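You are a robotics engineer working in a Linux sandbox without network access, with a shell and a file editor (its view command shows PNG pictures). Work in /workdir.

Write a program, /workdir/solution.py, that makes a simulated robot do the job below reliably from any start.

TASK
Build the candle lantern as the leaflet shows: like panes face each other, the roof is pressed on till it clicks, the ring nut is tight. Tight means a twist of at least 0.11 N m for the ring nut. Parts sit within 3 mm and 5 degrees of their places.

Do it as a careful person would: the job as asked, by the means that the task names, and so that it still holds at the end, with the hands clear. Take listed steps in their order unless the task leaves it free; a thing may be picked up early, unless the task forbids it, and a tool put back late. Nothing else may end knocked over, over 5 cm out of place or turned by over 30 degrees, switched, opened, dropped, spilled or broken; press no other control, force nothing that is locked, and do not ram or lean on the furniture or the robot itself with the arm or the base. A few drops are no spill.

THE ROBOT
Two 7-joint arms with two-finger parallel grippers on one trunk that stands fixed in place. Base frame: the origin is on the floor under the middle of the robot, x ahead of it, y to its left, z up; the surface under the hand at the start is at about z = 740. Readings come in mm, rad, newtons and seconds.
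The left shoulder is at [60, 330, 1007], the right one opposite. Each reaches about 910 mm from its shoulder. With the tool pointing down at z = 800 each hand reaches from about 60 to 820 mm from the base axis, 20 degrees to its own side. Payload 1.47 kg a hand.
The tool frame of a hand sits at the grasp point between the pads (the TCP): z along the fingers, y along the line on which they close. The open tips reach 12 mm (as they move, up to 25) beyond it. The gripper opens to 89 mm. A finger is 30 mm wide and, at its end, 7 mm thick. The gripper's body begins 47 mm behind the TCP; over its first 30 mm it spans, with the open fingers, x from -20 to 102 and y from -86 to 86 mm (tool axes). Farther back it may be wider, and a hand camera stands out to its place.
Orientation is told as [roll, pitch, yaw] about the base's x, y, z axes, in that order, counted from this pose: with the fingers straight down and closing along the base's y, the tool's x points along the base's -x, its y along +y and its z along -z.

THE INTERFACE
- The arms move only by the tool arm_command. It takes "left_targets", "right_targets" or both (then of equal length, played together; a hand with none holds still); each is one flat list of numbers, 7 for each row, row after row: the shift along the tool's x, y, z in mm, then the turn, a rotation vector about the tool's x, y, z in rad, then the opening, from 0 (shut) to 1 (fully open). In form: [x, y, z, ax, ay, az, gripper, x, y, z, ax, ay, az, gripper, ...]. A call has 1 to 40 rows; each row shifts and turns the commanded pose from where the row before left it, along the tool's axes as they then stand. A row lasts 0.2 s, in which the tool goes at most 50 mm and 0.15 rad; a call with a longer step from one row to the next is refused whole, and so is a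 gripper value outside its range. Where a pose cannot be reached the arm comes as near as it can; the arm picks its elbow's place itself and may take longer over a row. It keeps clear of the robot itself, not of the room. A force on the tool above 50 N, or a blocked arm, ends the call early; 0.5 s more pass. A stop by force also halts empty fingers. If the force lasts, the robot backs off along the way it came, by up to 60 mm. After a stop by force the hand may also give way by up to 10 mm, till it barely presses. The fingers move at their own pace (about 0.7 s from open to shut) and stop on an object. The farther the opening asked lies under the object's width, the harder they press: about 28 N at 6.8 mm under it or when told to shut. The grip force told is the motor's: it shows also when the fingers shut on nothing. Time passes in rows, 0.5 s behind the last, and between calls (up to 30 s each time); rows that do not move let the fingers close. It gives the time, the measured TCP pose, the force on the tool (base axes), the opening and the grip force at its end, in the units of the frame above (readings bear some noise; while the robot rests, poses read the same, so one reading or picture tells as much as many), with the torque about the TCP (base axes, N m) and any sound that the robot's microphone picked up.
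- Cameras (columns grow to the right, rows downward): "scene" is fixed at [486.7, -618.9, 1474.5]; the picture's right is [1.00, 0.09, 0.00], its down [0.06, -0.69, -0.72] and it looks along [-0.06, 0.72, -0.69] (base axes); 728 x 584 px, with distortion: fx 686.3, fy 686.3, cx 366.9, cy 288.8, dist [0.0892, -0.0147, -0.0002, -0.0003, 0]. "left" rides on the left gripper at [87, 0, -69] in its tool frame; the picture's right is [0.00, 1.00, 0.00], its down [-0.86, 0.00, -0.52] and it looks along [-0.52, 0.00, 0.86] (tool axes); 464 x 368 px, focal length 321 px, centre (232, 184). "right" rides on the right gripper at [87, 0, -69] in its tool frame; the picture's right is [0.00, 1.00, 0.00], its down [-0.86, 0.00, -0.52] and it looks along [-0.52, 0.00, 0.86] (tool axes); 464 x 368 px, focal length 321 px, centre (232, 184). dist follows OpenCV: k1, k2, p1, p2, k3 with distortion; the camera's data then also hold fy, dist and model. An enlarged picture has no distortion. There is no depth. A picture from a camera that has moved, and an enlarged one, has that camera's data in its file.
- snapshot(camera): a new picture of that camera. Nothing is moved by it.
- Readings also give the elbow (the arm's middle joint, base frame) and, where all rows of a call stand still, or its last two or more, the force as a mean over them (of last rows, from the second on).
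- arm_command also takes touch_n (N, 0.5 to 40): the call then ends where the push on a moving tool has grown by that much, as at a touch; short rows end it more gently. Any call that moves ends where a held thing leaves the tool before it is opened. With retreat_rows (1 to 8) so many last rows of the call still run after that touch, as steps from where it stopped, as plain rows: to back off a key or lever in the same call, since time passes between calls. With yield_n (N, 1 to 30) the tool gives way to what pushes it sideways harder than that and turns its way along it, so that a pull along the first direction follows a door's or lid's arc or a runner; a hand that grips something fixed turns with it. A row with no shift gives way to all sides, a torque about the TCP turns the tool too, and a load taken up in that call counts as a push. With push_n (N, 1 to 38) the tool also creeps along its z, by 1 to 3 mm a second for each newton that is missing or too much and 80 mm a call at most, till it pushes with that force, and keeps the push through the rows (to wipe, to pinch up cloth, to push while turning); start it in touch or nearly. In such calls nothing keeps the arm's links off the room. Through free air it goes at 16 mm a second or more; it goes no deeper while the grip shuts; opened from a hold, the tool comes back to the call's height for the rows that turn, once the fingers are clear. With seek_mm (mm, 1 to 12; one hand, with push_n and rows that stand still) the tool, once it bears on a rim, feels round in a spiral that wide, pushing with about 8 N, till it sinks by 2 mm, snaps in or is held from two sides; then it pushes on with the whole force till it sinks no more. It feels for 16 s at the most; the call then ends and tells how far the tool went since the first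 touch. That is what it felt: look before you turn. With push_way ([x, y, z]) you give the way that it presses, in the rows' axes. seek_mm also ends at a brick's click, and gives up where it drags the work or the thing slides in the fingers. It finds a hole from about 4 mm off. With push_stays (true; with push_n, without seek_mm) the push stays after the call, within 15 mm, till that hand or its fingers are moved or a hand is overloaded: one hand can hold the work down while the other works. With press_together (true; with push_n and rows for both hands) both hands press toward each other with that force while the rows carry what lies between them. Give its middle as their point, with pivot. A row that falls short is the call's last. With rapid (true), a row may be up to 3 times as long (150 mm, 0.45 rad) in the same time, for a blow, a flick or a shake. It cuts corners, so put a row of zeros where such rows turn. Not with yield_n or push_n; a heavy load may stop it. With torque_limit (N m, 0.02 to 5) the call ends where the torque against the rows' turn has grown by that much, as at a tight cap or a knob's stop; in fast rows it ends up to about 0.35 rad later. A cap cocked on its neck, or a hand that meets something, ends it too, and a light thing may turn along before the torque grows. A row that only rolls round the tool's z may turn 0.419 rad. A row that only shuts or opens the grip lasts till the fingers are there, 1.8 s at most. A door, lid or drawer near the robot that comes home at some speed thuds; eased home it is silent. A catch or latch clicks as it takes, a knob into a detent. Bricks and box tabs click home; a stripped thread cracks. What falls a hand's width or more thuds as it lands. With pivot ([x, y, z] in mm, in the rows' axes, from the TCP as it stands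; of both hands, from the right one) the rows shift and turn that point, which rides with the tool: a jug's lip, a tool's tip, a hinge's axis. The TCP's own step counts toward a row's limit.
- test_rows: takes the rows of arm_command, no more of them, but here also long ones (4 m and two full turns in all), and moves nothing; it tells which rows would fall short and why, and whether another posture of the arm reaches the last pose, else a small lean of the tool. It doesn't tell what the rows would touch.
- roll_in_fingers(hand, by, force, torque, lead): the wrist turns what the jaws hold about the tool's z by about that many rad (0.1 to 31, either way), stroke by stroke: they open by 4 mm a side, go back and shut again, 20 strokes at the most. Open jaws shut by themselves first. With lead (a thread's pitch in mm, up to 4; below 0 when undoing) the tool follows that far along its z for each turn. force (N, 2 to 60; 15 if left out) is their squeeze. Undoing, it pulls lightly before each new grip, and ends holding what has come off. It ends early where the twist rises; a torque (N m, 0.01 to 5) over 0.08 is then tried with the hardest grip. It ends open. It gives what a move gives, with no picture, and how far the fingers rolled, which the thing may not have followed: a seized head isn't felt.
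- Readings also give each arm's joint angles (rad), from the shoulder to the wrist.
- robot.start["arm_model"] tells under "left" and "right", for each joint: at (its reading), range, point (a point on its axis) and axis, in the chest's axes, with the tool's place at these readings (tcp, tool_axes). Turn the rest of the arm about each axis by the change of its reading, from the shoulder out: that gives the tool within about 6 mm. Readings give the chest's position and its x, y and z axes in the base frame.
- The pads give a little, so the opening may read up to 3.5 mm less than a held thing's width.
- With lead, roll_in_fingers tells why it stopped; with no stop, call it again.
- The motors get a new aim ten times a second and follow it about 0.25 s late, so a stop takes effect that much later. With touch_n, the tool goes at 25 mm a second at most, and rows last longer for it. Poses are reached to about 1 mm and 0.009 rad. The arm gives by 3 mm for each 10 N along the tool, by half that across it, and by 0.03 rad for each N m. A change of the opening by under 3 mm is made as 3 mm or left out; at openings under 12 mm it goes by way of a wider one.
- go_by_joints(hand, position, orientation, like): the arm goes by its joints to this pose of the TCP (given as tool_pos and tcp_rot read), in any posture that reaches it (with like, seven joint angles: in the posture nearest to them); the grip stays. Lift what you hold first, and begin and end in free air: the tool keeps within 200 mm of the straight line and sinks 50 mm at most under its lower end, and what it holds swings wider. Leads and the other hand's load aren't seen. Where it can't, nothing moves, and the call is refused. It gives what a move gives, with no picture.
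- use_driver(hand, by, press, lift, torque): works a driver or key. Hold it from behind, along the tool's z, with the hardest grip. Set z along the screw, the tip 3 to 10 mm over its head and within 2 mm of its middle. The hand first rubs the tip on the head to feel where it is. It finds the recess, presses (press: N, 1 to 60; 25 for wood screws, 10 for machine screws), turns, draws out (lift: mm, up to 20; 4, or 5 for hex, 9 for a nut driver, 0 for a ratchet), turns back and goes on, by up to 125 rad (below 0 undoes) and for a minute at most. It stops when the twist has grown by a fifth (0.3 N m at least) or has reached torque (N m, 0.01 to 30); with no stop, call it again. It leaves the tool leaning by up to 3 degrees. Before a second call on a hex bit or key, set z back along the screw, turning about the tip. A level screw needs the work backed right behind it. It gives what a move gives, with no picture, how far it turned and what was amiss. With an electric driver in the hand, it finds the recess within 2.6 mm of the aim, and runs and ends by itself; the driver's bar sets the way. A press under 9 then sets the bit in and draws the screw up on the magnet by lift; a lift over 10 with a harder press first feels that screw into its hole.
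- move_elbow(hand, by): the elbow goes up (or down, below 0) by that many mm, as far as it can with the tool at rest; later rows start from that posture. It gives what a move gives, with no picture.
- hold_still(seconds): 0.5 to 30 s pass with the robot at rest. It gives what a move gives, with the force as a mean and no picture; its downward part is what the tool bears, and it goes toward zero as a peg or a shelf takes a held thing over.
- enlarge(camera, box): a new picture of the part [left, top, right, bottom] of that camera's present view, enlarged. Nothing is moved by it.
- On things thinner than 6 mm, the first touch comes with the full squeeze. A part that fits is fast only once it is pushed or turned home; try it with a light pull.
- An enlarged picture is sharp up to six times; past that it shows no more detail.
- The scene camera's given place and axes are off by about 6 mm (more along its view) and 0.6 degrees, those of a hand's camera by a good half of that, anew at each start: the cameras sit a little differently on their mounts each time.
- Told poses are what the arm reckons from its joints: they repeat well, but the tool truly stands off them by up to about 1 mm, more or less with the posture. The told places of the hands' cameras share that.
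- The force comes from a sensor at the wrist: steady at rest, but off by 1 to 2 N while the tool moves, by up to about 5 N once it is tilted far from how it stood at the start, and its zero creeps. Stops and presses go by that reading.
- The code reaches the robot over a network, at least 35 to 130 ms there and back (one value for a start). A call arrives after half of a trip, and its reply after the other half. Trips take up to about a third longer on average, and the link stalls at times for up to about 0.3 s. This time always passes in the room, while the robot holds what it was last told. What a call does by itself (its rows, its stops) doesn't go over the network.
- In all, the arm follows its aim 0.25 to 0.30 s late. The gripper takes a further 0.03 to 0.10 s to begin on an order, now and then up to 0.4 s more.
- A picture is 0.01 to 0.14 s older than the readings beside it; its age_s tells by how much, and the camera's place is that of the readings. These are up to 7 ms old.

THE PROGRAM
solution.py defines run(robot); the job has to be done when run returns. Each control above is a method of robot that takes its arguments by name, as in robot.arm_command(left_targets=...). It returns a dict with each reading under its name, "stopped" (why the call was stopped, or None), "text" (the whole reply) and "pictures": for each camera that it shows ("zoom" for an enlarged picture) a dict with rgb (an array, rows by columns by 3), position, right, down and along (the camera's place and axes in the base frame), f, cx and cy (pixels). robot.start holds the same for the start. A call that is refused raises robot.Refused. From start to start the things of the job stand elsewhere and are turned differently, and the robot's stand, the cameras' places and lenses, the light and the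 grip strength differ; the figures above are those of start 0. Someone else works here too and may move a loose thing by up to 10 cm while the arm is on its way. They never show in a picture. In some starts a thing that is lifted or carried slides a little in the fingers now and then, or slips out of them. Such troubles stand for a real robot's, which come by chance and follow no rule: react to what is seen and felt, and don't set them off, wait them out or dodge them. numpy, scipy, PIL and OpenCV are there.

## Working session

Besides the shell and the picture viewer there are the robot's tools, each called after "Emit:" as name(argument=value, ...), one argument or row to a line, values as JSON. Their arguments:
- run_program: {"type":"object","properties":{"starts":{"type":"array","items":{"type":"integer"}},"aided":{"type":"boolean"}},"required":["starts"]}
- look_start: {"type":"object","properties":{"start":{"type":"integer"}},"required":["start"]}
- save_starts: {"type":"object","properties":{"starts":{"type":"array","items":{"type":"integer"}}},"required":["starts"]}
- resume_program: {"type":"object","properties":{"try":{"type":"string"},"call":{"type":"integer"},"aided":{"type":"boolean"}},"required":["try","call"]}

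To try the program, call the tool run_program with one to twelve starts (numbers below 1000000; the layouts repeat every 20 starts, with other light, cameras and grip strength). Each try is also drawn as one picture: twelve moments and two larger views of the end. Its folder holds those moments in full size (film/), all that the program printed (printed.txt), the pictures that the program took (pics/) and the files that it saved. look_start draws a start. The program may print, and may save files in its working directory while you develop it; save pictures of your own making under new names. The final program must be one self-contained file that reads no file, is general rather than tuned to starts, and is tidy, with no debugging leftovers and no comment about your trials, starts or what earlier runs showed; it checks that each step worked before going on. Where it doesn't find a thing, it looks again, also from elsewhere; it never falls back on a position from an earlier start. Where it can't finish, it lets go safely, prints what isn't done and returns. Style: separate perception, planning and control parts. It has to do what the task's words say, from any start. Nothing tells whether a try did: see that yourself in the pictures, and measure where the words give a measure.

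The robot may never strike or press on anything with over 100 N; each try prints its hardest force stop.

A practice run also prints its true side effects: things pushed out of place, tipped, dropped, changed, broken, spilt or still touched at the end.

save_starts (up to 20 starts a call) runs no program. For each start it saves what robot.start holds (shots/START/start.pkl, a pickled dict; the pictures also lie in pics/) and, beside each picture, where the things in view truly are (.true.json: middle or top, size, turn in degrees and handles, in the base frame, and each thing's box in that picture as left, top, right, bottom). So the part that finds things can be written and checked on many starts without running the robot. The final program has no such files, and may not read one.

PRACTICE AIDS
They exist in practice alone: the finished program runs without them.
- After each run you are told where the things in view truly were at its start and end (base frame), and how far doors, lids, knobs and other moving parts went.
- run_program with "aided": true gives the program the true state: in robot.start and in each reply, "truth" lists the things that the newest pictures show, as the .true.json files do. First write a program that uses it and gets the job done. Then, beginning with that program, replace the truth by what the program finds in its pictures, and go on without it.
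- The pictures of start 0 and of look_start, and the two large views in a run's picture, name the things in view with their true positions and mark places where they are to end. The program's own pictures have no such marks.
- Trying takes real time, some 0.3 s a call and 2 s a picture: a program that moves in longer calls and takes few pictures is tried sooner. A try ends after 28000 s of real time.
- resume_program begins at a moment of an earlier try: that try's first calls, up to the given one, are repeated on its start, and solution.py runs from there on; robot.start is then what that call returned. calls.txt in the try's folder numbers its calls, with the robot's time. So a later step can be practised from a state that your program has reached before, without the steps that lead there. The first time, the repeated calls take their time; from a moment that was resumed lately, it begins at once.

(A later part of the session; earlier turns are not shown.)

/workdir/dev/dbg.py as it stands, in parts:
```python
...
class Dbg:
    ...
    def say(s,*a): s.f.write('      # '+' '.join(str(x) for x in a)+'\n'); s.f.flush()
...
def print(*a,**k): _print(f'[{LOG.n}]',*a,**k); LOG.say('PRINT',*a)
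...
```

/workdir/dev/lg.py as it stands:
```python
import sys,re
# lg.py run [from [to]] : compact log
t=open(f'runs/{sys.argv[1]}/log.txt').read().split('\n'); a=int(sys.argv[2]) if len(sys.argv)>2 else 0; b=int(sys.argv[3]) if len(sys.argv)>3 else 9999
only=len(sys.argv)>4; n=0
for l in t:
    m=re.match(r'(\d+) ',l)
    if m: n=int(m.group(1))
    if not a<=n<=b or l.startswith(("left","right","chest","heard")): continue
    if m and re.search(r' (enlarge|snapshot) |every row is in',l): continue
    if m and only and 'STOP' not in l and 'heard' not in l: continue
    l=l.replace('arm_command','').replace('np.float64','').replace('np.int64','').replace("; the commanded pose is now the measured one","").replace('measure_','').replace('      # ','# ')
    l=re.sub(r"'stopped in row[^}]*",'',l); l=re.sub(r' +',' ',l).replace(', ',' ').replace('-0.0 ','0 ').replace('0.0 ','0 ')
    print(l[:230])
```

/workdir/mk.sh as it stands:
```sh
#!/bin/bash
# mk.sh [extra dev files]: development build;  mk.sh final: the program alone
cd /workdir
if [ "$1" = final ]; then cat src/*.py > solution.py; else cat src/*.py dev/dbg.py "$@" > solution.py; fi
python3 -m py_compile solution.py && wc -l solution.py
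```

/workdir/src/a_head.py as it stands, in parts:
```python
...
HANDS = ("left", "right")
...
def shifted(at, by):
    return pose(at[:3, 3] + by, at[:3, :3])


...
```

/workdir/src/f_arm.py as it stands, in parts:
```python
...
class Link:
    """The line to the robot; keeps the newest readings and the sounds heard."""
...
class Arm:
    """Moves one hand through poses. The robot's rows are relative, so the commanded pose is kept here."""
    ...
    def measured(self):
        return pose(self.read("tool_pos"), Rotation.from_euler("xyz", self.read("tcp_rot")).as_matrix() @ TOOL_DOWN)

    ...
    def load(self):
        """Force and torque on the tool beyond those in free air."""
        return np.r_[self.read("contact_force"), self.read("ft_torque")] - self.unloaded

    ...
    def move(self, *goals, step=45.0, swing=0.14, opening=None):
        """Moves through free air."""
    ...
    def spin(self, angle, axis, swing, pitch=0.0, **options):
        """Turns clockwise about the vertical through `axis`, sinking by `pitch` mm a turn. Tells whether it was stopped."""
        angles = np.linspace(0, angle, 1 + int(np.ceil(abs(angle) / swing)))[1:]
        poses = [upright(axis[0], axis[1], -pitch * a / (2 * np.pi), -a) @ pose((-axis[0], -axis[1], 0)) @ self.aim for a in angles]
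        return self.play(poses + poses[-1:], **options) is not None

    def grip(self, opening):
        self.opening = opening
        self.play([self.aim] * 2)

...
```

View /tmp/m.png

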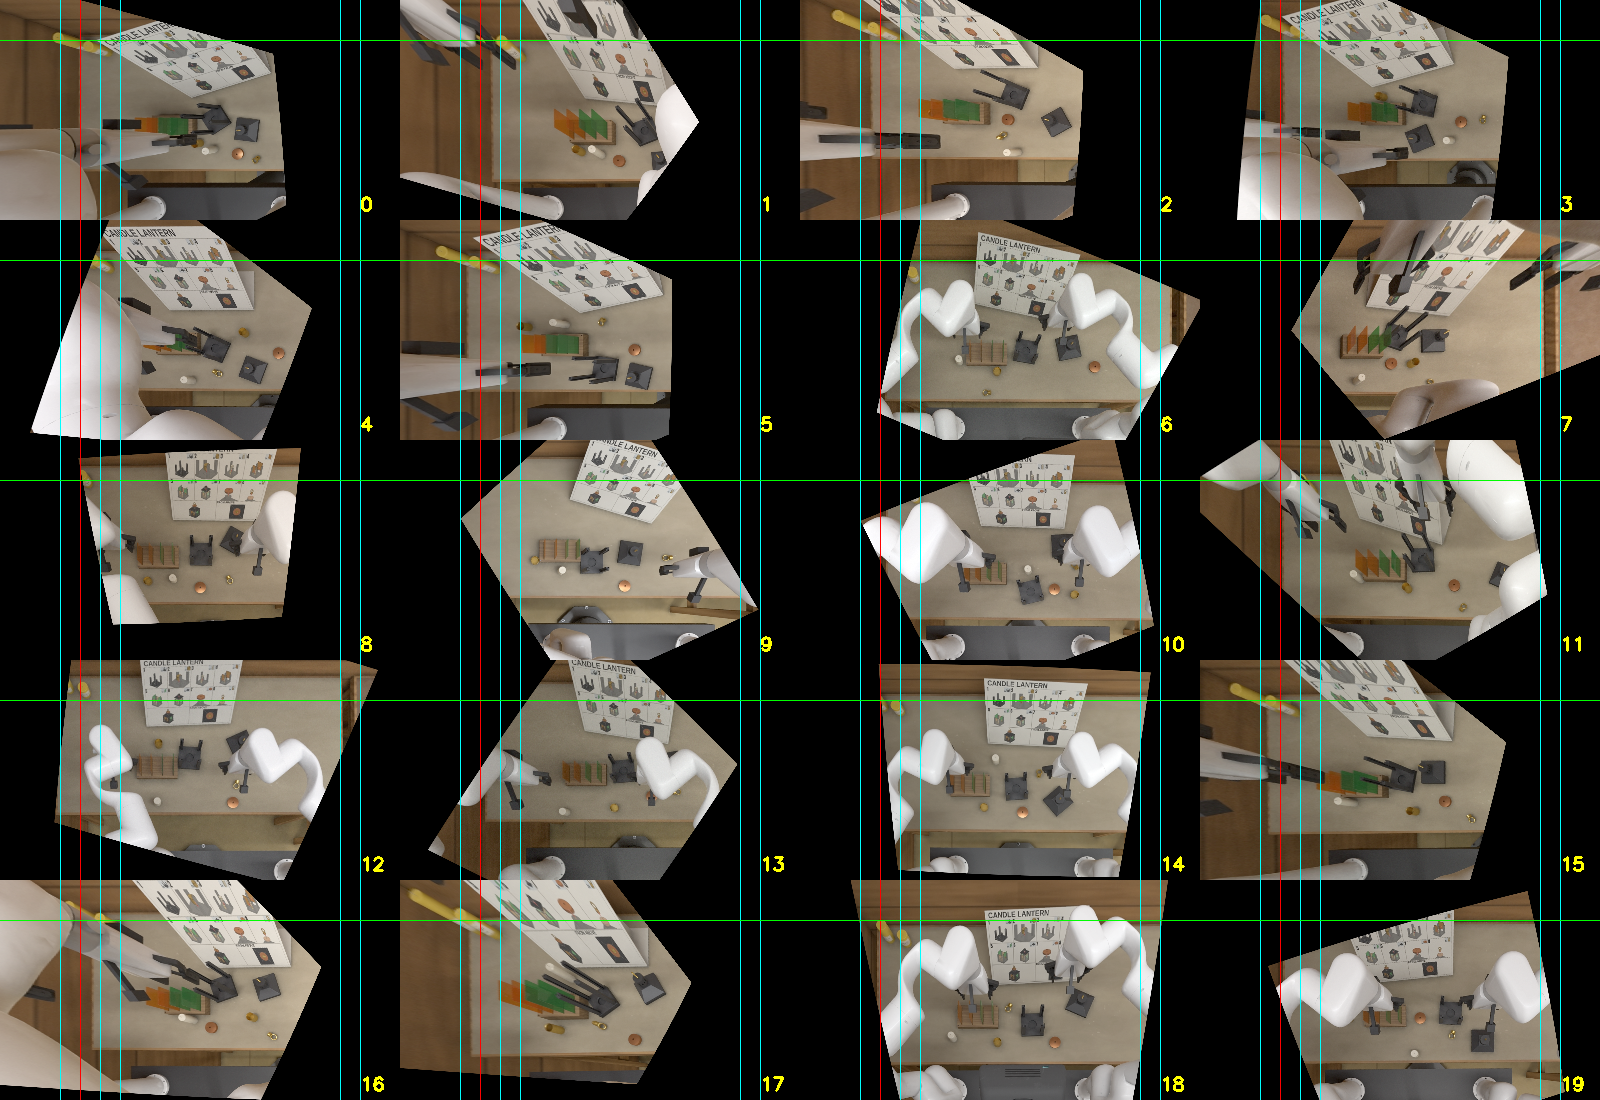

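```bash
cd /workdir && python3 dev/lg.py 018_start12 133 143 | cut -c1-200; python3 dev/lg.py 018_start12 260 270 | cut -c1-200; echo; python3 dev/lg.py 018_start16 113 122 | cut -c1-200
```

```text
133 201.3 {'touch_n': 8.0} Lx21 [622.6 104.9 852.6] [0 0.002 -0.077] F[-0.1 -0.4 -0.6] T[0.05 0 0.02] w2.8/25.0 q7 -2.477
134 204.7 {'touch_n': 5.0} Lx20 [623.0 104.4 843.6] [-0.002 0.002 -0.077] F[-0.1 -0.1 -0.1] T[0.01 0.05 0.03] w2.8/25.0 q7 -2.471 STOP stopped in row 14 (left hand): touch
# STEP lower green pane True excess 0.3 xy [ 0.5 -0.7] load [0.3 0. 0.5 0.02 0.11 0.01]
# STEP settle green pane True excess 0.3 xy load [0.3 0. 0.5 0.02 0.11 0.01]
135 205.9 Lx2 [623.0 104.4 843.6] [-0.002 0.002 -0.077] F[-0.1 -0.2 -0.2] T[0.02 -0.01 0.02] w18.0/0 q7 -2.471
# ===== green pane cpu 8
# PLAN green pane left>left wound 0.2/0.2 room 0/54
137 207.2 Lx3 [622.7 105.1 917.6] [-0.002 0.002 -0.077] F[0 -0.1 -0.4] T[-0.02 0.01 0.01] w18.0/0 q7 -2.519
138 209.1 Lx6 [574.3 262.5 916.7] [0.002 0 0.0] F[0.1 0.3 0.3] T[-0.06 0 0.02] w88.5/0 q7 -2.758
# fit thing green q0.98 n89 d[ 0.07 0.6 -0.34] r[ 0. 0. -0.14] at[573.72 231.57 745.66] yaw-0.1
140 210.4 Lx3 [572.7 231.4 881.4] [0 0.002 0.0] F[-0.1 0.1 -0.1] T[-0.02 -0.01 0.01] w24.5/0 q7 -2.655
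141 212.2 {'touch_n': 5.0} Lx9 [573.4 231.8 862.0] [0 0.002 0.0] F[-0.6 0.2 0.1] T[-0.01 0.01 -0.01] w24.5/0.1 q7 -2.632 STOP stopped in row 6 (left hand): touch
# PRINT Looking again as the fingers met something on their way to the green pane.
142 213.2 Lx2 [573.5 231.8 862.3] [0 0.002 0.0] F[-0.3 -0.1 -0.1] T[0.02 -0.03 0.01] w24.5/0 q7 -2.632
143 214.2 Rx2 [340.6 -470.1 1019.3] [0.002 0.25 -0.595] F[0 -0.5 -0.6] T[0.09 0.03 -0.03] w88.8/0.1 q7 -2.478
# fit in_hand brass q0.95 n38 d[-0.23 0.02 0.38] r[-0. -0.38 -0. ] at[624.97 94.03 939.38] yaw-91.4
# HELD nut est d[-0.4 0. 0.4] r[-0. -0.4 -0. ] | true d[ 0.3 0. -0.4] tilt 1 yaw 0
# fit stud copper q0.75 n232 d[-0.57 -0.15 0. ] r[-0. 0. -0.] at[625.45 149.38 895.14] yaw-4.3
# fit stud brass q0.71 n31 d[ 0.22 0.43 -0. ] r[-0. 0. 0.] at[625.67 149.81 739.14] yaw-4.3
262 425.2 Lx4 [625.9 150.2 966.6] [0.002 0.005 -1.595] F[0.1 -0.4 -0.3] T[0.05 0.03 0.02] w6.0/27.4 q7 2.018
263 428.6 {'touch_n': 4.0} Lx14 [625.4 149.5 958.4] [0.002 0.009 -1.596] F[0.3 -1.2 -0.1] T[0.14 0.03 0.01] w6.0/27.3 q7 2.021 STOP stopped in row 14 (left hand): touch
# STEP lower nut True excess 6.4 xy [ 0.8 -0.2] load [ 0.2 -0.8 0.2 0.09 0. -0.01]
264 429.6 Lx2 [625.5 149.5 958.4] [0.002 0.007 -1.596] F[-0.9 -0.3 2.9] T[0.12 0.08 0.0] w6.0/27.2 q7 2.021
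265 436.2 Lx30 [626.7 149.5 958.0] [-0.005 0.005 0.696] F[2.3 1.3 1.5] T[0 0.07 0.02] w6.0/27.2 q7 -1.717
266 437.5 Lx2 [625.5 148.6 958.1] [-0.003 0.005 0.693] F[1.0 0.9 -1.0] T[0.02 0.03 0.0] w6.0/27.8 q7 -1.717
267 439.3 Lx2 [625.1 148.1 958.0] [-0.002 0.005 0.693] F[0.2 2.0 0.0] T[0.04 0.03 -0.01] w6.0/27.4 q7 -1.717
# STEP catch_thread nut False excess 6.0 xy load [ 0.1 2.4 0.3 -0.01 0. -0.03]
268 446.3 Lx32 [624.3 94.6 982.5] [-0.005 0.007 -1.597] F[-0.1 -0.3 -4.3] T[0.04 -0.02 0.01] w6.0/27.4 q7 2.103
# fit in_hand brass q1.00 n38 d[-0.14 0.02 0.81] r[-0. -0.22 -0. ] at[624.03 93.69 936.86] yaw-91.5
# HELD nut est d[-0.6 0. 1.2] r[-0. -0.6 -0. ] | true d[ 0.6 -0.2 -0.1] tilt 0 yaw 1
# fit stud copper q0.34 n228 d[-0.73 -2.01 -0. ] r[-0. -0. 0.] at[634.15 145.26 895.14] yaw-4.3
# fit stud brass q0.00 n0 d[ 0.06 -0.08 0. ] r[0. 0. 0.] at[634.21 145.18 739.14] yaw-4.3
# PRINT Looking again as the lantern is not seen where it was.

# PLAN green pane right>right wound 0.8/1.8 room 16/50
114 170.3 Rx2 [340.1 -469.9 1019.8] [0 0.246 -0.597] F[-0.4 0.1 0.1] T[-0.02 -0.05 -0.01] w54.8/0.1 q7 -2.52
115 175.1 Rx17 [475.2 165.6 918.1] [-0.004 0 -0.002] F[-0.3 0 0.3] T[-0.01 -0.05 0.0] w88.7/0.1 q7 -2.436
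# fit thing green q0.97 n38 d[-1.27 0.88 -0.04] r[-0. 0. -0.08] at[471.89 134.27 745.96] yaw-0.1
117 176.6 Rx3 [472.1 133.8 882.5] [-0.004 0 -0.002] F[-0.6 -0.2 0.3] T[0.02 -0.08 0.01] w23.5/0 q7 -2.484
118 179.1 {'touch_n': 5.0} Rx9 [472.6 133.8 837.8] [-0.004 0 -0.002] F[-0.2 0 0.4] T[-0.01 -0.03 0.0] w23.5/0 q7 -2.508
119 180.5 Rx2 [472.6 133.9 837.7] [-0.002 0 -0.002] F[-0.1 0.1 0.2] T[0.01 -0.01 0.0] w2.9/25.0 q7 -2.51
120 182.1 Rx16 [472.4 133.9 944.6] [-0.004 0 -0.002] F[-0.8 0 -0.2] T[0 -0.11 0.0] w0.0/22.2 q7 -2.466 STOP stopped in row 5 (right hand): the held thing left the tool
# PRINT Looking again as the part slipped out of the fingers.
121 183.2 Lx2 [340 469.4 1017.3] [-0.002 0.257 0.601] F[-0.8 0 0.3] T[0 -0.12 0.01] w18.0/0 q7 -2.464
122 184.2 Rx2 [472.4 133.8 944.8] [-0.004 0 -0.002] F[-0.6 -0.2 0.1] T[0.03 -0.09 0.0] w0.0/22.8 q7 -2.466
```

```bash
cd /workdir && python3 dev/lg.py 018_start16 228 322 | cut -c1-150 | sed 's/arm_command//; s/{.torque_limit.: 0.06}/tl/' | awk '{print}' | grep -v "^[0-9]* [0-9.]* [LR]x2 .* w4[56]" | head -80
```

```text
228 365.3 Lx2 [328.8 -238.3 809.6] [-0.004 -0.003 0.99] F[-0.8 -0.1 0.1] T[0 -0.09 0.01] w37.7/0.1 q7 -1.1
229 368.2 {'touch_n': 5.0} Lx9 [328.9 -238.7 764.3] [-0.004 -0.003 0.99] F[-0.8 -0.2 0.7] T[0.01 -0.1 0.01] w37.7/0 q7 -1.103 STOP stopped in row 9 (l
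230 369.5 Lx2 [328.6 -238.7 765.2] [-0.004 -0.002 0.99] F[-1.9 0 2.3] T[0 -0.09 0.0] w22.0/22.8 q7 -1.103
231 374.4 Lx21 [399.9 1.1 990.2] [0.002 0.916 1.576] F[-1.4 -0.3 -0.1] T[0.09 -0.11 0.17] w22.0/23.1 q7 -1.864
# fit in_hand brass q1.00 n188 d[-0.23 0.05 0.35] r[-0. 0.53 0. ] at[399.89 -11.59 985.68] yaw-0.2
# HELD nut est d[-0.1 0.1 0.1] r[-0. 0.5 0. ] | true d[ 2.2 -0.1 -0. ] tilt 52 yaw 0
233 375.7 Rx2 [340 -469.5 1056.0] [0 0.25 -0.597] F[-1.2 0.1 0.2] T[-0.03 -0.17 -0.03] w59.2/0.1 q7 -2.257
234 379.1 Rx13 [397.7 -101.2 1056.1] [0.906 0.002 0.0] F[-1.2 -0.3 0.5] T[-0.05 -0.08 -0.14] w29.9/0.1 q7 -2.297
235 382.5 {'touch_n': 4.0} Rx14 [399.9 -46.3 1012.5] [0.9 -0.005 0.0] F[-1.1 0 0.3] T[-0.06 -0.08 -0.13] w29.9/0 q7 -2.267
236 384.0 Rx2 [399.7 -46.3 1012.9] [0.906 -0.005 0.0] F[-1.5 0.4 1.7] T[0.09 -0.09 -0.11] w6.1/27.6 q7 -2.271
237 385.3 Lx2 [399.6 0.4 989.6] [-0.011 0.922 1.566] F[-1.3 -0.1 0.0] T[0.02 -0.11 0.16] w38.0/0.1 q7 -1.88
238 386.6 Lx3 [399.3 48.8 1026.0] [-0.002 0.92 1.576] F[-1.4 -0.4 0.4] T[0.11 -0.11 0.17] w38.0/0 q7 -1.747
239 387.7 Lx2 [399.2 48.8 1026.0] [-0.002 0.92 1.574] F[-1.3 -0.2 0.2] T[0.07 -0.11 0.17] w38.0/0 q7 -1.747
240 391.1 Lx14 [340.8 470 1021.6] [0.005 0.247 0.602] F[-0.9 0.2 0.2] T[-0.02 -0.13 0.02] w38.0/0.2 q7 -2.641
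241 394.3 Rx12 [606.7 2.4 984.0] [-0.003 -0.005 0.272] F[-1.0 -0.7 0.3] T[0.1 -0.15 0.0] w6.1/27.8 q7 -2.438
# fit in_hand brass q1.00 n37 d[-0.2 0.02 -0.01] r[-0. -0.38 0. ] at[607.08 2.38 940.26] yaw15.6
# HELD nut est d[-0.4 0. -0. ] r[-0. -0.4 0. ] | true d[-0.4 -0.4 -1.9] tilt 1 yaw 0
# fit stud copper q0.64 n227 d[-0.54 0.16 0. ] r[ 0. -0. 0.] at[552.47 -12.7 894.92] yaw19.6
# fit stud brass q0.97 n30 d[-0.81 -0.34 -0. ] r[ 0. -0. 0.] at[551.66 -13.04 738.92] yaw19.6
244 396.2 Rx4 [552.2 -13.1 965.6] [0 0.002 0.272] F[-0.9 -0.2 0.6] T[0.03 -0.13 0.01] w6.1/26.9 q7 -2.297
245 397.5 Rx3 [551.9 -13.1 966.0] [0 0.002 0.272] F[-1.3 -0.3 0.4] T[0.05 -0.18 0.01] w6.1/27.5 q7 -2.297
246 401.0 {'touch_n': 4.0} Rx14 [552.4 -13.4 956.3] [0 0.003 0.272] F[-1.0 -0.1 0.7] T[0.03 -0.12 0.0] w6.1/27.2 q7 -2.292 STOP stopped in row 14 (rig
# STEP lower nut True excess 5.6 xy [ 0.6 -0.5] load [ 0.3 0.2 0.3 -0.02 0.06 -0.01]
247 402.1 Rx2 [552.4 -13.4 956.3] [0 0.003 0.272] F[-1.3 -1.1 3.8] T[0 -0.08 0.0] w6.1/27.1 q7 -2.292
248 408.9 Rx30 [554.2 -14.1 955.7] [-0.002 0.007 2.557] F[1.6 2.4 1.9] T[0.22 -0.07 0.02] w6.1/27.6 q7 1.499
249 410.8 Rx2 [552.7 -14.0 958.3] [0.005 0.009 2.561] F[-0.9 0.2 -3.7] T[0 -0.09 0.01] w6.1/27.6 q7 1.499
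250 411.9 Rx2 [552.7 -14.5 955.9] [0.005 0.009 2.559] F[-0.9 -0.2 -3.2] T[0.04 -0.12 0.0] w6.1/26.9 q7 1.501
# STEP catch_thread nut True excess 5.2 xy load [ 0.4 0.1 -3.6 -0.01 0.06 -0.01]
252 420.1 Rx24 [552.5 -12.1 956.7] [-0.002 0.007 -0.586] F[-0.9 -0.1 0.6] T[0.01 -0.13 0.0] w46.1/0 q7 -1.436
253 421.6 Rx2 [552.2 -12.8 956.5] [-0.004 0.007 -0.585] F[-2.9 -1.7 0.8] T[-0.03 -0.16 0.0] w6.1/27.4 q7 -1.44
254 431.7 tl Rx33 [551.3 -13.9 955.8] [0.004 0.007 2.567] F[-2.6 -1.0 0.8] T[0.02 -0.09 -0.01] w6.1/27.7 q7 1.501
256 438.6 Rx24 [551.5 -12.0 957.4] [0 0.005 -0.581] F[-1.0 -0.2 0.9] T[0.03 -0.14 -0.01] w46.1/0 q7 -1.436
257 440.1 Rx2 [551.3 -12.5 957.1] [-0.002 0.005 -0.583] F[-2.5 -2.2 1.0] T[-0.03 -0.13 0.0] w6.1/27.5 q7 -1.436
258 450.2 tl Rx33 [550.7 -14.2 956.4] [0 0.008 2.565] F[1.4 0.1 0.8] T[0.07 -0.1 0.02] w6.1/26.8 q7 1.506
260 457.1 Rx24 [550.2 -12.2 956.9] [0 0.002 -0.576] F[-1.2 0.5 0.4] T[-0.08 -0.18 0.0] w46.1/0.1 q7 -1.436
261 458.6 Rx2 [549.9 -12.5 956.7] [0 0.002 -0.576] F[-2.3 -1.1 0.9] T[-0.08 -0.16 -0.01] w6.1/27.1 q7 -1.436
262 471.5 tl Rx33 [550 -15.4 956.4] [0.007 0.009 2.565] F[0.2 -2.3 1.6] T[-0.02 -0.12 0.01] w6.1/27.5 q7 1.508
264 478.5 Rx24 [548.8 -12.2 956.5] [0.001 0 -0.572] F[-0.9 0.1 0.9] T[-0.01 -0.13 0.01] w46.1/0.1 q7 -1.435
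265 479.9 Rx2 [548.7 -12.4 956.3] [0 0 -0.574] F[-1.5 -1.1 0.9] T[-0.09 -0.09 0.0] w6.1/27.0 q7 -1.435
266 489.6 tl Rx33 [548.3 -13.2 955.8] [0.002 0.012 2.573] F[0.9 0.4 0.8] T[0.06 -0.09 -0.01] w6.1/27.7 q7 1.508
268 496.6 Rx24 [548.0 -11.4 956.5] [0.002 0 -0.567] F[-1.1 0.3 0.8] T[-0.05 -0.16 -0.01] w46.1/0.1 q7 -1.44
269 498.1 Rx2 [547.8 -11.6 956.2] [0 0 -0.567] F[-2.3 -1.1 0.9] T[-0.05 -0.14 -0.01] w6.1/27.0 q7 -1.438
270 510.2 tl Rx33 [546.3 -13.5 955.8] [0.002 0.014 2.58] F[0 -1.2 0.8] T[0.03 -0.02 0.01] w6.1/27.2 q7 1.501
272 517.1 Rx24 [546.2 -11.3 956.8] [0.002 -0.002 -0.56] F[-0.8 0 0.9] T[0 -0.11 -0.01] w46.1/0.2 q7 -1.442
273 518.6 Rx2 [546.1 -11.9 956.6] [-0.002 -0.002 -0.562] F[-2.2 -2.0 0.8] T[-0.07 -0.1 0.0] w6.1/27.6 q7 -1.44
274 529.1 tl Rx33 [546.1 -12.9 956.0] [0.004 0.014 2.585] F[1.0 0.3 0.9] T[0.01 -0.12 -0.01] w6.1/27.3 q7 1.506
276 536.2 Rx24 [545.1 -10.7 956.9] [0 -0.003 -0.551] F[-1.2 0.2 0.9] T[-0.03 -0.18 0.0] w46.1/0 q7 -1.443
277 537.9 Rx2 [544.8 -11.3 956.7] [-0.002 -0.003 -0.553] F[-2.6 -1.8 0.9] T[-0.06 -0.14 0.0] w6.1/27.6 q7 -1.442
278 549.5 tl Rx33 [544.9 -13.7 956.8] [0.005 0.015 2.583] F[1.1 -2.4 1.2] T[0 -0.06 0.02] w6.1/27.4 q7 1.503
280 556.5 Rx24 [543.7 -10.3 956.8] [0 -0.01 -0.553] F[-0.9 0.3 0.9] T[-0.04 -0.13 0.01] w46.1/0 q7 -1.438
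281 558.0 Rx2 [543.7 -10.7 956.2] [-0.002 -0.011 -0.555] F[-1.5 -1.7 0.8] T[-0.06 -0.14 0.01] w6.1/27.1 q7 -1.436
282 566.9 tl Rx33 [543.0 -12.8 956.1] [0.002 0.016 2.593] F[0.2 -0.1 0.7] T[0.08 0.09 -0.01] w6.1/26.8 q7 1.503
284 573.8 Rx24 [541.5 -10.2 956.6] [0 -0.008 -0.546] F[-1.3 0.3 0.4] T[-0.04 -0.18 0.01] w46.1/0 q7 -1.438
285 575.2 Rx2 [541.6 -10.9 956.6] [-0.002 -0.008 -0.546] F[-2.7 -2.4 1.0] T[-0.06 -0.11 -0.01] w6.1/27.7 q7 -1.438
286 586.5 tl Rx33 [541.8 -12.8 956.7] [-0.002 0.019 2.597] F[0.4 -1.8 1.5] T[-0.01 -0.02 0.03] w6.1/27.6 q7 1.504
288 593.5 Rx24 [541.1 -9.8 956.9] [0.002 -0.01 -0.545] F[-1.1 0.4 0.5] T[-0.06 -0.16 0.0] w46.1/0 q7 -1.436
289 595.4 Rx2 [540.8 -10.2 956.6] [0 -0.01 -0.545] F[-0.6 0.3 0.6] T[-0.09 -0.16 0.01] w6.1/27.7 q7 -1.436
290 603.4 tl Rx33 [539.9 -12.3 956.6] [0 0.021 2.602] F[1.3 -0.2 0.6] T[-0.06 -0.08 0.01] w6.1/27.7 q7 1.504
292 610.4 Rx24 [539.4 -9.4 956.5] [-0.002 -0.014 -0.539] F[-1.1 0.2 0.6] T[-0.04 -0.15 0.01] w46.1/0.1 q7 -1.438
293 611.9 Rx2 [539.2 -10.2 956.3] [-0.004 -0.014 -0.541] F[-2.7 -1.7 0.6] T[-0.05 -0.13 -0.02] w6.1/27.0 q7 -1.436
294 620.5 tl Rx33 [539.9 -13.0 956.6] [0.009 0.014 3.11] F[0.6 1.1 0.9] T[0.01 -0.09 -0.04] w6.1/27.3 q7 1.03 STOP stopped in row 
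295 621.9 Rx3 [540.7 -13.1 956.2] [0.009 0.01 3.112] F[0.8 0 3.9] T[0 0.08 -0.01] w6.1/27.9 q7 1.026
296 623.1 Rx3 [542.0 -13.4 955.6] [0.005 0.016 3.11] F[2.5 -0.1 8.1] T[0 0.04 0.0] w6.1/26.8 q7 1.028
297 624.4 Rx3 [542.4 -13.4 955.4] [0.005 0.019 3.11] F[2.4 -1.1 12.4] T[-0.05 0.03 0.02] w6.1/27.1 q7 1.03
298 625.7 Rx3 [542.4 -13.4 955.4] [0.005 0.021 3.11] F[0.2 -2.8 16.3] T[-0.06 0.02 0.01] w6.1/27.0 q7 1.03
299 626.7 Rx2 [542.4 -13.4 955.4] [0.006 0.022 3.11] F[-0.7 -3.3 18.0] T[-0.1 -0.03 0.02] w6.1/27.5 q7 1.031
300 628.0 Rx3 [542.4 -13.4 955.4] [0.007 0.025 3.082] F[-1.3 -4.5 19.6] T[-0.12 -0.17 0.12] w6.1/27.5 q7 1.058
301 629.3 Rx3 [542.4 -13.3 955.4] [0.004 0.024 3.054] F[-2.7 -6.4 20.5] T[-0.23 -0.06 0.17] w6.1/27.4 q7 1.082
302 630.6 Rx3 [542.3 -13.0 955.4] [0.005 0.025 3.028] F[-3.1 -6.9 20.5] T[-0.14 -0.19 0.16] w6.1/27.3 q7 1.108
303 631.8 Rx3 [541.6 -12.1 955.6] [0.003 0.024 2.997] F[-3.0 -7.1 20.2] T[-0.17 -0.1 0.19] w6.1/27.1 q7 1.14
304 633.1 Rx3 [541.2 -10.7 955.6] [0.006 0.025 2.965] F[-3.6 -4.6 19.8] T[-0.1 -0.21 0.2] w6.1/27.7 q7 1.171
305 634.4 Rx3 [540.8 -10.3 955.6] [0.005 0.024 2.941] F[-4.6 -4.3 18.4] T[-0.1 -0.25 0.2] w6.1/27.9 q7 1.194
306 635.7 Rx3 [540.7 -9.5 955.4] [0.002 0.023 2.909] F[-4.3 -3.2 18.1] T[-0.15 -0.19 0.24] w6.1/27.2 q7 1.223
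307 636.9 Rx3 [540.6 -8.8 955.3] [0.002 0.023 2.88] F[-4.0 -3.0 18.3] T[-0.11 -0.2 0.24] w6.1/27.0 q7 1.253
308 638.2 Rx3 [540.7 -7.7 955.3] [0.003 0.021 2.852] F[-4.4 -2.4 18.1] T[-0.16 -0.18 0.24] w6.1/27.4 q7 1.279
309 639.5 Rx3 [540.6 -7.8 955.3] [0.002 0.021 2.828] F[-3.7 -3.0 17.9] T[-0.1 -0.21 0.31] w6.1/27.2 q7 1.304
310 640.8 Rx3 [540.7 -7.8 955.3] [0.006 0.021 2.794] F[-5.2 -4.8 18.5] T[-0.13 -0.21 0.37] w6.1/27.5 q7 1.333
311 642.0 Rx3 [540.6 -8.0 955.3] [0.004 0.021 2.794] F[0 1.7 4.2] T[-0.02 -0.43 0.28] w6.1/27.2 q7 1.333
312 643.1 Rx2 [540.6 -8.2 955.3] [0.005 0.021 2.791] F[0.6 2.4 3.1] T[-0.01 -0.38 0.21] w6.1/27.0 q7 1.337
313 644.3 Rx2 [540.6 -8.3 955.3] [0.005 0.019 2.787] F[-0.7 3.1 1.4] T[-0.02 -0.08 0.08] w6.1/27.2 q7 1.339
```

```bash
cd /workdir && cat dev/e7.py; sed -n 250,256p runs/018_start16/calls.txt | cut -c1-300; cat > dev/e10.py <<'E'
def _run(robot):
    robot.start['pictures']={h:robot.snapshot(camera=h)['pictures'][h] for h in HANDS}
    robot.start.setdefault('arm_model',{h:{'point':[[60,330*s,0]]} for h,s in zip(HANDS,(1,-1))})
    link=Link(robot); arm=Arm(link,'right'); arm.opening=46; arm.grip(46)
    arm.move(shifted(arm.aim,60*Z))
    axis=arm.aim[:2,3]+(0.3,0.2)
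    for opt in ({'torque_limit':0.3},{}):
        for k in range(3):
            arm.spin(-np.pi,axis,0.14); LOG.say('aim',arm.aim[:3,3],'meas',arm.measured()[:3,3])
            arm.spin(np.pi,axis,0.14,1.0,**opt); LOG.say(opt,'aim',arm.aim[:3,3],'meas',arm.measured()[:3,3])
    for k in range(3):
        arm.spin(-np.pi,axis,0.14); arm.grip(0)
        arm.spin(np.pi,axis,0.14,1.0); arm.grip(46); LOG.say('grip aim',arm.aim[:3,3],'meas',arm.measured()[:3,3])
E
./mk.sh dev/e10.py
```

```text
def run(robot):
    robot.start['pictures']=robot.snapshot(camera='left')['pictures']
    link=Link(Dbg(robot)); a=Arm(link,'left'); a.opening=0.0
    def rep(tag,r=None):
        m=a.measured(); print(tag, m[2,3].round(1), 'h%.3f'%a.heading, 'F',a.read('contact_force'),'T',a.read('ft_torque'),'w',a.width, (r or '')[10:60], link.sounds); link.sounds.clear()
    a.grip(46.0); rep('open'); a.retarget(a.measured()); g=tool_pose(a.aim[:3,3],a.heading); a.move(g); a.run([[0,0,0,0,0,-np.pi/8]]*8+[[0]*6]); a.grip(0.0); rep('regrip')
    r=a.run([[0]*6]*5, push_n=18.0, push_stays=True); rep('push',r)
    for k in range(14):
        r=a.run([[0,0,0,0,0,0.01]]*4+[[0]*6]*2, push_n=18.0, push_stays=True); rep(f'tight{k}',r)
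    a.eye.look()
    a.grip(46.0); rep('open'); a.move(shifted(a.measured(),60*Z)); a.eye.look()
250 411.9 s arm_command
251 414.7 s arm_command
252 420.1 s arm_command
253 421.6 s arm_command
254 431.7 s arm_command
255 433.2 s arm_command
256 438.6 s arm_command
1671 solution.py
```

Emit:
resume_program(
  try="018_start16",
  call=250,
)

```text
start 16: the program ran to its end; ended at 524 s after 28 calls; force stops 0; side effects: none; picture: runs/019_start16/film.png
truly, at the start (base frame, mm): lantern frame middle [553.0, -12.0, 794.0], turned -70.0 degrees; votive cup middle [406.0, -162.0, 754.0], turned 113.0 degrees; votive candle middle [394.0, 139.0, 767.0], turned -56.0 degrees; orange glass pane middle [474.0, 238.0, 792.0], turned 0.0 degrees; green glass pane middle [474.0, 134.0, 792.0], turned 0.0 degrees; orange glass pane middle [474.0, 186.0, 792.0], turned 0.0 degrees; green glass pane middle [474.0, 82.0, 792.0], turned 0.0 degrees; copper cowl middle [358.0, 50.0, 746.0], turned 21.0 degrees; lantern roof middle [559.0, -230.0, 778.0], turned 108.0 degrees; ring nut middle [313.0, -261.0, 748.0], turned -34.0 degrees; leaflet middle [756.0, -138.0, 873.0], turned -89.0 degrees
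truly, at the end (base frame, mm): lantern frame middle [555.0, -15.0, 794.0], turned -76.0 degrees; orange glass pane middle [567.0, -60.0, 798.0], turned 14.0 degrees; green glass pane middle [511.0, -26.0, 798.0], turned -76.0 degrees; copper cowl middle [556.0, -15.0, 902.0], turned 20.0 degrees; lantern roof middle [555.0, -15.0, 878.0], turned -166.0 degrees; ring nut middle [555.0, -15.0, 935.0], turned 147.0 degrees; leaflet middle [756.0, -138.0, 873.0], turned -89.0 degrees
```

```bash
cd /workdir && python3 dev/lg.py 019_start16 | cut -c1-140 | sed 's/F\[.*//' 
```

```text
3 415.0 Rx2 [553.2 -15.8 953.2] [0.004 0.007 2.559] 
4 416.2 Rx3 [552.6 -14.5 1017.4] [0.002 0.007 2.559] 
5 421.7 Rx24 [552.8 -14.8 1016.3] [0.012 0.009 -0.581] 
# aim [ 553.4 -14.2 1016.1] meas [ 552.8 -14.8 1016.3]
6 427.2 {'torque_limit': 0.3} Rx24 [553.1 -14.7 1016.9] [0 0.012 2.557] 
# {'torque_limit': 0.3} aim [ 552.8 -14.6 1015.6] meas [ 553.1 -14.7 1016.9]
7 432.7 Rx24 [552.8 -14.8 1016.8] [0.01 0.009 -0.579] 
# aim [ 553.4 -14.2 1015.6] meas [ 552.8 -14.8 1016.8]
8 438.2 {'torque_limit': 0.3} Rx24 [552.3 -14.9 1017.0] [0.002 0.011 2.557] 
# {'torque_limit': 0.3} aim [ 552.8 -14.6 1015.1] meas [ 552.3 -14.9 1017. ]
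9 443.7 Rx24 [552.6 -14.5 1016.9] [0.009 0.005 -0.578] 
# aim [ 553.4 -14.2 1015.1] meas [ 552.6 -14.5 1016.9]
10 449.2 {'torque_limit': 0.3} Rx24 [552.7 -14.7 1017.4] [0 0.014 2.557] 
# {'torque_limit': 0.3} aim [ 552.8 -14.6 1014.6] meas [ 552.7 -14.7 1017.4]
11 454.7 Rx24 [552.6 -14.3 1017.0] [0.012 0.007 -0.579] 
# aim [ 553.4 -14.2 1014.6] meas [ 552.6 -14.3 1017. ]
12 460.1 Rx24 [552.9 -14.8 1017.1] [0 0.007 2.558] 
# {} aim [ 552.8 -14.6 1014.1] meas [ 552.9 -14.8 1017.1]
13 465.6 Rx24 [552.4 -14.5 1017.0] [0.012 0.004 -0.583] 
# aim [ 553.4 -14.2 1014.1] meas [ 552.4 -14.5 1017. ]
14 471.1 Rx24 [552.2 -14.7 1017.5] [0.002 0.011 2.555] 
# {} aim [ 552.8 -14.6 1013.6] meas [ 552.2 -14.7 1017.5]
15 476.5 Rx24 [552.7 -15.1 1017.1] [0.012 0.007 -0.58] 
# aim [ 553.4 -14.2 1013.6] meas [ 552.7 -15.1 1017.1]
16 482.0 Rx24 [552.9 -14.8 1017.3] [0.002 0.012 2.558] 
# {} aim [ 552.8 -14.6 1013.1] meas [ 552.9 -14.8 1017.3]
17 487.5 Rx24 [552.7 -14.5 1016.7] [0.01 0.009 -0.581] 
18 488.9 Rx2 [552.7 -14.5 1016.9] [0.01 0.007 -0.583] 
19 494.5 Rx24 [552.4 -14.9 1016.8] [-0.001 0.013 2.555] 
20 495.9 Rx2 [552.5 -14.8 1016.8] [-0.001 0.013 2.555] 
# grip aim [ 552.8 -14.6 1012.6] meas [ 552.5 -14.8 1016.8]
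21 501.4 Rx24 [552.9 -14.4 1017.1] [0.011 0.007 -0.583] 
22 502.9 Rx2 [552.4 -14.3 1017.1] [0.011 0.007 -0.583] 
23 508.4 Rx24 [552.7 -15.0 1016.9] [-0.002 0.01 2.553] 
24 509.9 Rx2 [552.7 -14.9 1016.7] [-0.002 0.01 2.553] 
# grip aim [ 552.8 -14.6 1012.1] meas [ 552.7 -14.9 1016.7]
25 515.3 Rx24 [552.0 -14.5 1017.1] [0.013 0.009 -0.585] 
26 516.8 Rx2 [552.0 -14.6 1017.4] [0.012 0.007 -0.586] 
27 522.3 Rx24 [552.9 -14.8 1016.8] [0 0.005 2.559] 
28 523.7 Rx2 [552.9 -14.7 1016.7] [0 0.005 2.559] 
# grip aim [ 552.8 -14.6 1011.6] meas [ 552.9 -14.7 1016.7]
```

```bash
cd /workdir && cat > dev/e10.py <<'E'
def _run(robot):
    def go(row,n=40):
        a=robot.last; r=robot.arm_command(right_targets=(list(row)+[.5])*n)
        LOG.say(row,n,np.subtract(r['right_tool_pos'],a['right_tool_pos']),np.subtract(r['right_tcp_rot'],a['right_tcp_rot'])*1000)
    go([0]*6,3); go([0,0,-20,0,0,0],3)
    for v in (0.04,0.06,0.14,0.16,0.26,0.44,0.56): go([0,0,-v,0,0,0])
    for v in (0.04,-0.06,0.14,-0.26): go([v,0,0,0,0,0])
    for v in (0.0004,0.0006,0.0014,0.0044): go([0,0,0,0,0,v])
    for v in (0.0004,-0.0006,0.0014): go([0,0,0,v,0,0])
E
./mk.sh dev/e10.py
```

```text
1667 solution.py
```

Emit:
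resume_program(
  try="018_start16",
  call=250,
)

```text
start 16: the program ran to its end; ended at 572 s after 20 calls; force stops 0; side effects: none; picture: runs/020_start16/film.png
truly, at the start (base frame, mm): lantern frame middle [553.0, -12.0, 794.0], turned -70.0 degrees; votive cup middle [406.0, -162.0, 754.0], turned 113.0 degrees; votive candle middle [394.0, 139.0, 767.0], turned -56.0 degrees; orange glass pane middle [474.0, 238.0, 792.0], turned 0.0 degrees; green glass pane middle [474.0, 134.0, 792.0], turned 0.0 degrees; orange glass pane middle [474.0, 186.0, 792.0], turned 0.0 degrees; green glass pane middle [474.0, 82.0, 792.0], turned 0.0 degrees; copper cowl middle [358.0, 50.0, 746.0], turned 21.0 degrees; lantern roof middle [559.0, -230.0, 778.0], turned 108.0 degrees; ring nut middle [313.0, -261.0, 748.0], turned -34.0 degrees; leaflet middle [756.0, -138.0, 873.0], turned -89.0 degrees
truly, at the end (base frame, mm): lantern frame middle [555.0, -15.0, 794.0], turned -76.0 degrees; orange glass pane middle [567.0, -60.0, 798.0], turned 14.0 degrees; green glass pane middle [511.0, -26.0, 798.0], turned -76.0 degrees; copper cowl middle [556.0, -15.0, 902.0], turned 20.0 degrees; lantern roof middle [555.0, -15.0, 878.0], turned -166.0 degrees; ring nut middle [555.0, -15.0, 935.0], turned 147.0 degrees; leaflet middle [756.0, -138.0, 873.0], turned -89.0 degrees
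```

```bash
cd /workdir && grep "^      #" runs/020_start16/log.txt
```

```text
      # [0, 0, 0, 0, 0, 0] 3 [ 0.2 -1.1 -2.8] [-1. -1.  0.]
      # [0, 0, -20, 0, 0, 0] 3 [-0.5  1.3 63.2] [0. 0. 0.]
      # [0, 0, -0.04, 0, 0, 0] 40 [-0.3  0.2  0.5] [-2.  2.  0.]
      # [0, 0, -0.06, 0, 0, 0] 40 [0. 0. 4.] [0. 0. 0.]
      # [0, 0, -0.14, 0, 0, 0] 40 [-0.2  0.   3.8] [0. 0. 0.]
      # [0, 0, -0.16, 0, 0, 0] 40 [-0.1  0.4  8.4] [0. 0. 0.]
      # [0, 0, -0.26, 0, 0, 0] 40 [ 0.8  0.2 11.2] [0. 0. 0.]
      # [0, 0, -0.44, 0, 0, 0] 40 [-0.4 -0.8 16.3] [0. 0. 0.]
      # [0, 0, -0.56, 0, 0, 0] 40 [-0.4  0.6 23.7] [0. 0. 0.]
      # [0.04, 0, 0, 0, 0, 0] 40 [0. 0. 0.] [0. 0. 0.]
      # [-0.06, 0, 0, 0, 0, 0] 40 [-3.4  2.4  0.1] [0. 0. 0.]
      # [0.14, 0, 0, 0, 0, 0] 40 [ 3.2 -2.3  0.3] [0. 0. 0.]
      # [-0.26, 0, 0, 0, 0, 0] 40 [-9.5  6.2  0.3] [0. 0. 0.]
      # [0, 0, 0, 0, 0, 0.0004] 40 [ 0.   0.  -0.1] [  0.   0. -18.]
      # [0, 0, 0, 0, 0, 0.0006] 40 [0. 0. 0.] [  2.   0. -17.]
      # [0, 0, 0, 0, 0, 0.0014] 40 [-0.1  0.1  0.1] [ -3.   0. -61.]
      # [0, 0, 0, 0, 0, 0.0044] 40 [-0.7  0.2 -0.4] [   1.    0. -171.]
      # [0, 0, 0, 0.0004, 0, 0] 40 [ 0.1 -0.2 -0.2] [-19.   2.   0.]
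      # [0, 0, 0, -0.0006, 0, 0] 40 [0.2 0.2 0. ] [21. -2.  0.]
      # [0, 0, 0, 0.0014, 0, 0] 40 [-0.1  0.1  0.1] [-58.   1.  -1.]
```

```bash
cd /workdir && python3 - <<'E'
import pickle,glob,numpy as np
d=pickle.load(open('shots/1/start.pkl','rb'))
for h in('left','right'):
    m=d['arm_model'][h]
    for k,v in m.items(): print(h,k,np.round(v,2).tolist())
rows=[]
for f in sorted(glob.glob('runs/018_start*/p*.pkl')):
    d=pickle.load(open(f,'rb'))['reading']
    for h,s in(('left',1),('right',-1)):
        rows.append((round(s*d[h+'_elbow'][1]),f[9:-4],h,tuple(round(v) for v in d[h+'_tool_pos']),round(d[h+'_tcp_rot'][2],1),tuple(round(v,1) for v in d[h+'_joint angles'])))
seen=set()
for r in sorted(rows,reverse=True):
    k=(r[2],tuple(v//20 for v in r[3]),r[0]//15)
    if k in seen: continue
    seen.add(k); print(r)
    if len(seen)>22: break
E
```

```text
left at [0.7, -0.18, -0.22, 2.08, -0.04, 1.24, -2.65]
left range [[-3.05, 3.05], [-2.02, 2.06], [-3.05, 3.05], [-0.05, 3.16], [-3.05, 3.05], [-1.66, 3.11], [-3.05, 3.05]]
left point [[60.0, 330.0, 0.0], [60.0, 330.0, 0.0], [19.1, 364.5, 288.1], [65.1, 340.9, 297.4], [373.7, 178.1, 258.2], [373.7, 178.1, 258.2], [440.6, 142.1, 161.2]]
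left axis [[0.0, 0.0, -1.0], [0.64, 0.76, 0.0], [0.14, -0.12, -0.98], [0.46, 0.89, -0.04], [-0.83, 0.45, 0.33], [0.47, 0.88, 0.0], [0.0, -0.0, 1.0]]Traceback (most recent call last):
  File "<stdin>", line 5, in <module>
    return _wrapfunc(a, 'round', decimals=decimals, out=out)
    return _wrapit(obj, method, *args, **kwds)
    result = getattr(arr, method)(*args, **kwds)
numpy._core._exceptions._UFuncOutputCastingError: Cannot cast ufunc 'multiply' output from dtype('float64') to dtype('bool') with casting rule 'same_kind'
```

```bash
cd /workdir && python3 - <<'E'
import pickle,glob,numpy as np
rows=[]
for f in sorted(glob.glob('runs/018_start*/p*.pkl')):
    d=pickle.load(open(f,'rb'))['reading']
    for h,s in(('left',1),('right',-1)):
        rows.append((round(s*d[h+'_elbow'][1]),f[9:-4],h,tuple(round(v) for v in d[h+'_tool_pos']),round(d[h+'_tcp_rot'][2],1),tuple(round(v,1) for v in d[h+'_joint angles'])))
seen=set()
for r in sorted(rows,reverse=True):
    k=(r[2],tuple(v//40 for v in r[3]),r[0]//30)
    if k in seen: continue
    seen.add(k); print(*r)
    if len(seen)>20: break
E
```

```text
559 start16/p215 right (340, -470, 1020) -0.6 (1.1, -1.0, -1.0, 2.1, -0.6, 1.8, -2.2)
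540 start6/p183 left (341, 469, 1021) 0.6 (1.0, -0.9, -1.0, 2.2, -0.6, 1.8, -2.3)
539 start16/p167 right (338, -470, 1020) -0.6 (1.0, -1.0, -1.0, 2.2, -0.6, 1.8, -2.3)
512 start1/p007 right (410, -280, 1107) 0.0 (1.4, -0.8, -0.8, 2.0, -0.5, 1.7, -2.4)
509 start1/p062 left (339, 471, 1019) 0.6 (0.9, -0.8, -1.0, 2.2, -0.5, 1.7, -2.4)
503 start1/p080 right (339, -471, 1018) -0.6 (0.9, -0.8, -1.0, 2.2, -0.5, 1.7, -2.4)
479 start16/p186 left (340, 470, 1020) 0.6 (0.8, -0.7, -0.9, 2.2, -0.4, 1.7, -2.5)
476 start6/p011 right (340, -470, 1020) -0.6 (0.8, -0.7, -0.9, 2.2, -0.4, 1.7, -2.5)
474 start12/p044 right (330, -430, 1100) -0.5 (0.7, -0.8, -0.7, 2.1, -0.4, 1.8, -2.5)
473 start12/p033 left (329, 430, 1100) 0.5 (0.7, -0.8, -0.7, 2.1, -0.4, 1.8, -2.5)
462 start12/p073 left (403, 310, 876) 0.8 (1.1, -0.5, -1.0, 2.6, -0.6, 0.9, -1.8)
454 start16/p129 left (370, 330, 1120) 0.1 (1.1, -0.5, -0.8, 1.9, -0.3, 1.9, -2.6)
452 start12/p159 right (370, -330, 1119) -0.1 (1.1, -0.5, -0.8, 1.9, -0.3, 1.9, -2.6)
452 start1/p074 left (423, 218, 918) 0.0 (1.4, -0.5, -1.1, 2.4, -0.5, 1.0, -2.4)
448 start16/p137 right (370, -330, 1119) -0.1 (1.1, -0.5, -0.8, 1.9, -0.2, 1.9, -2.7)
447 start16/p017 left (369, 330, 1120) 0.1 (1.1, -0.5, -0.8, 1.9, -0.2, 1.9, -2.7)
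444 start6/p088 left (422, 270, 916) 0.0 (1.1, -0.5, -0.9, 2.5, -0.4, 1.0, -2.6)
442 start12/p025 right (369, -330, 1121) -0.1 (1.0, -0.5, -0.7, 1.9, -0.2, 1.9, -2.7)
433 start16/p243 left (341, 470, 1022) 0.6 (0.6, -0.6, -0.8, 2.2, -0.3, 1.6, -2.6)
428 start1/p034 left (336, 179, 857) -0.0 (1.2, -0.5, -0.7, 2.7, -0.4, 0.8, -2.3)
425 start6/p203 right (339, -470, 1021) -0.6 (0.5, -0.6, -0.8, 2.2, -0.3, 1.6, -2.7)
```

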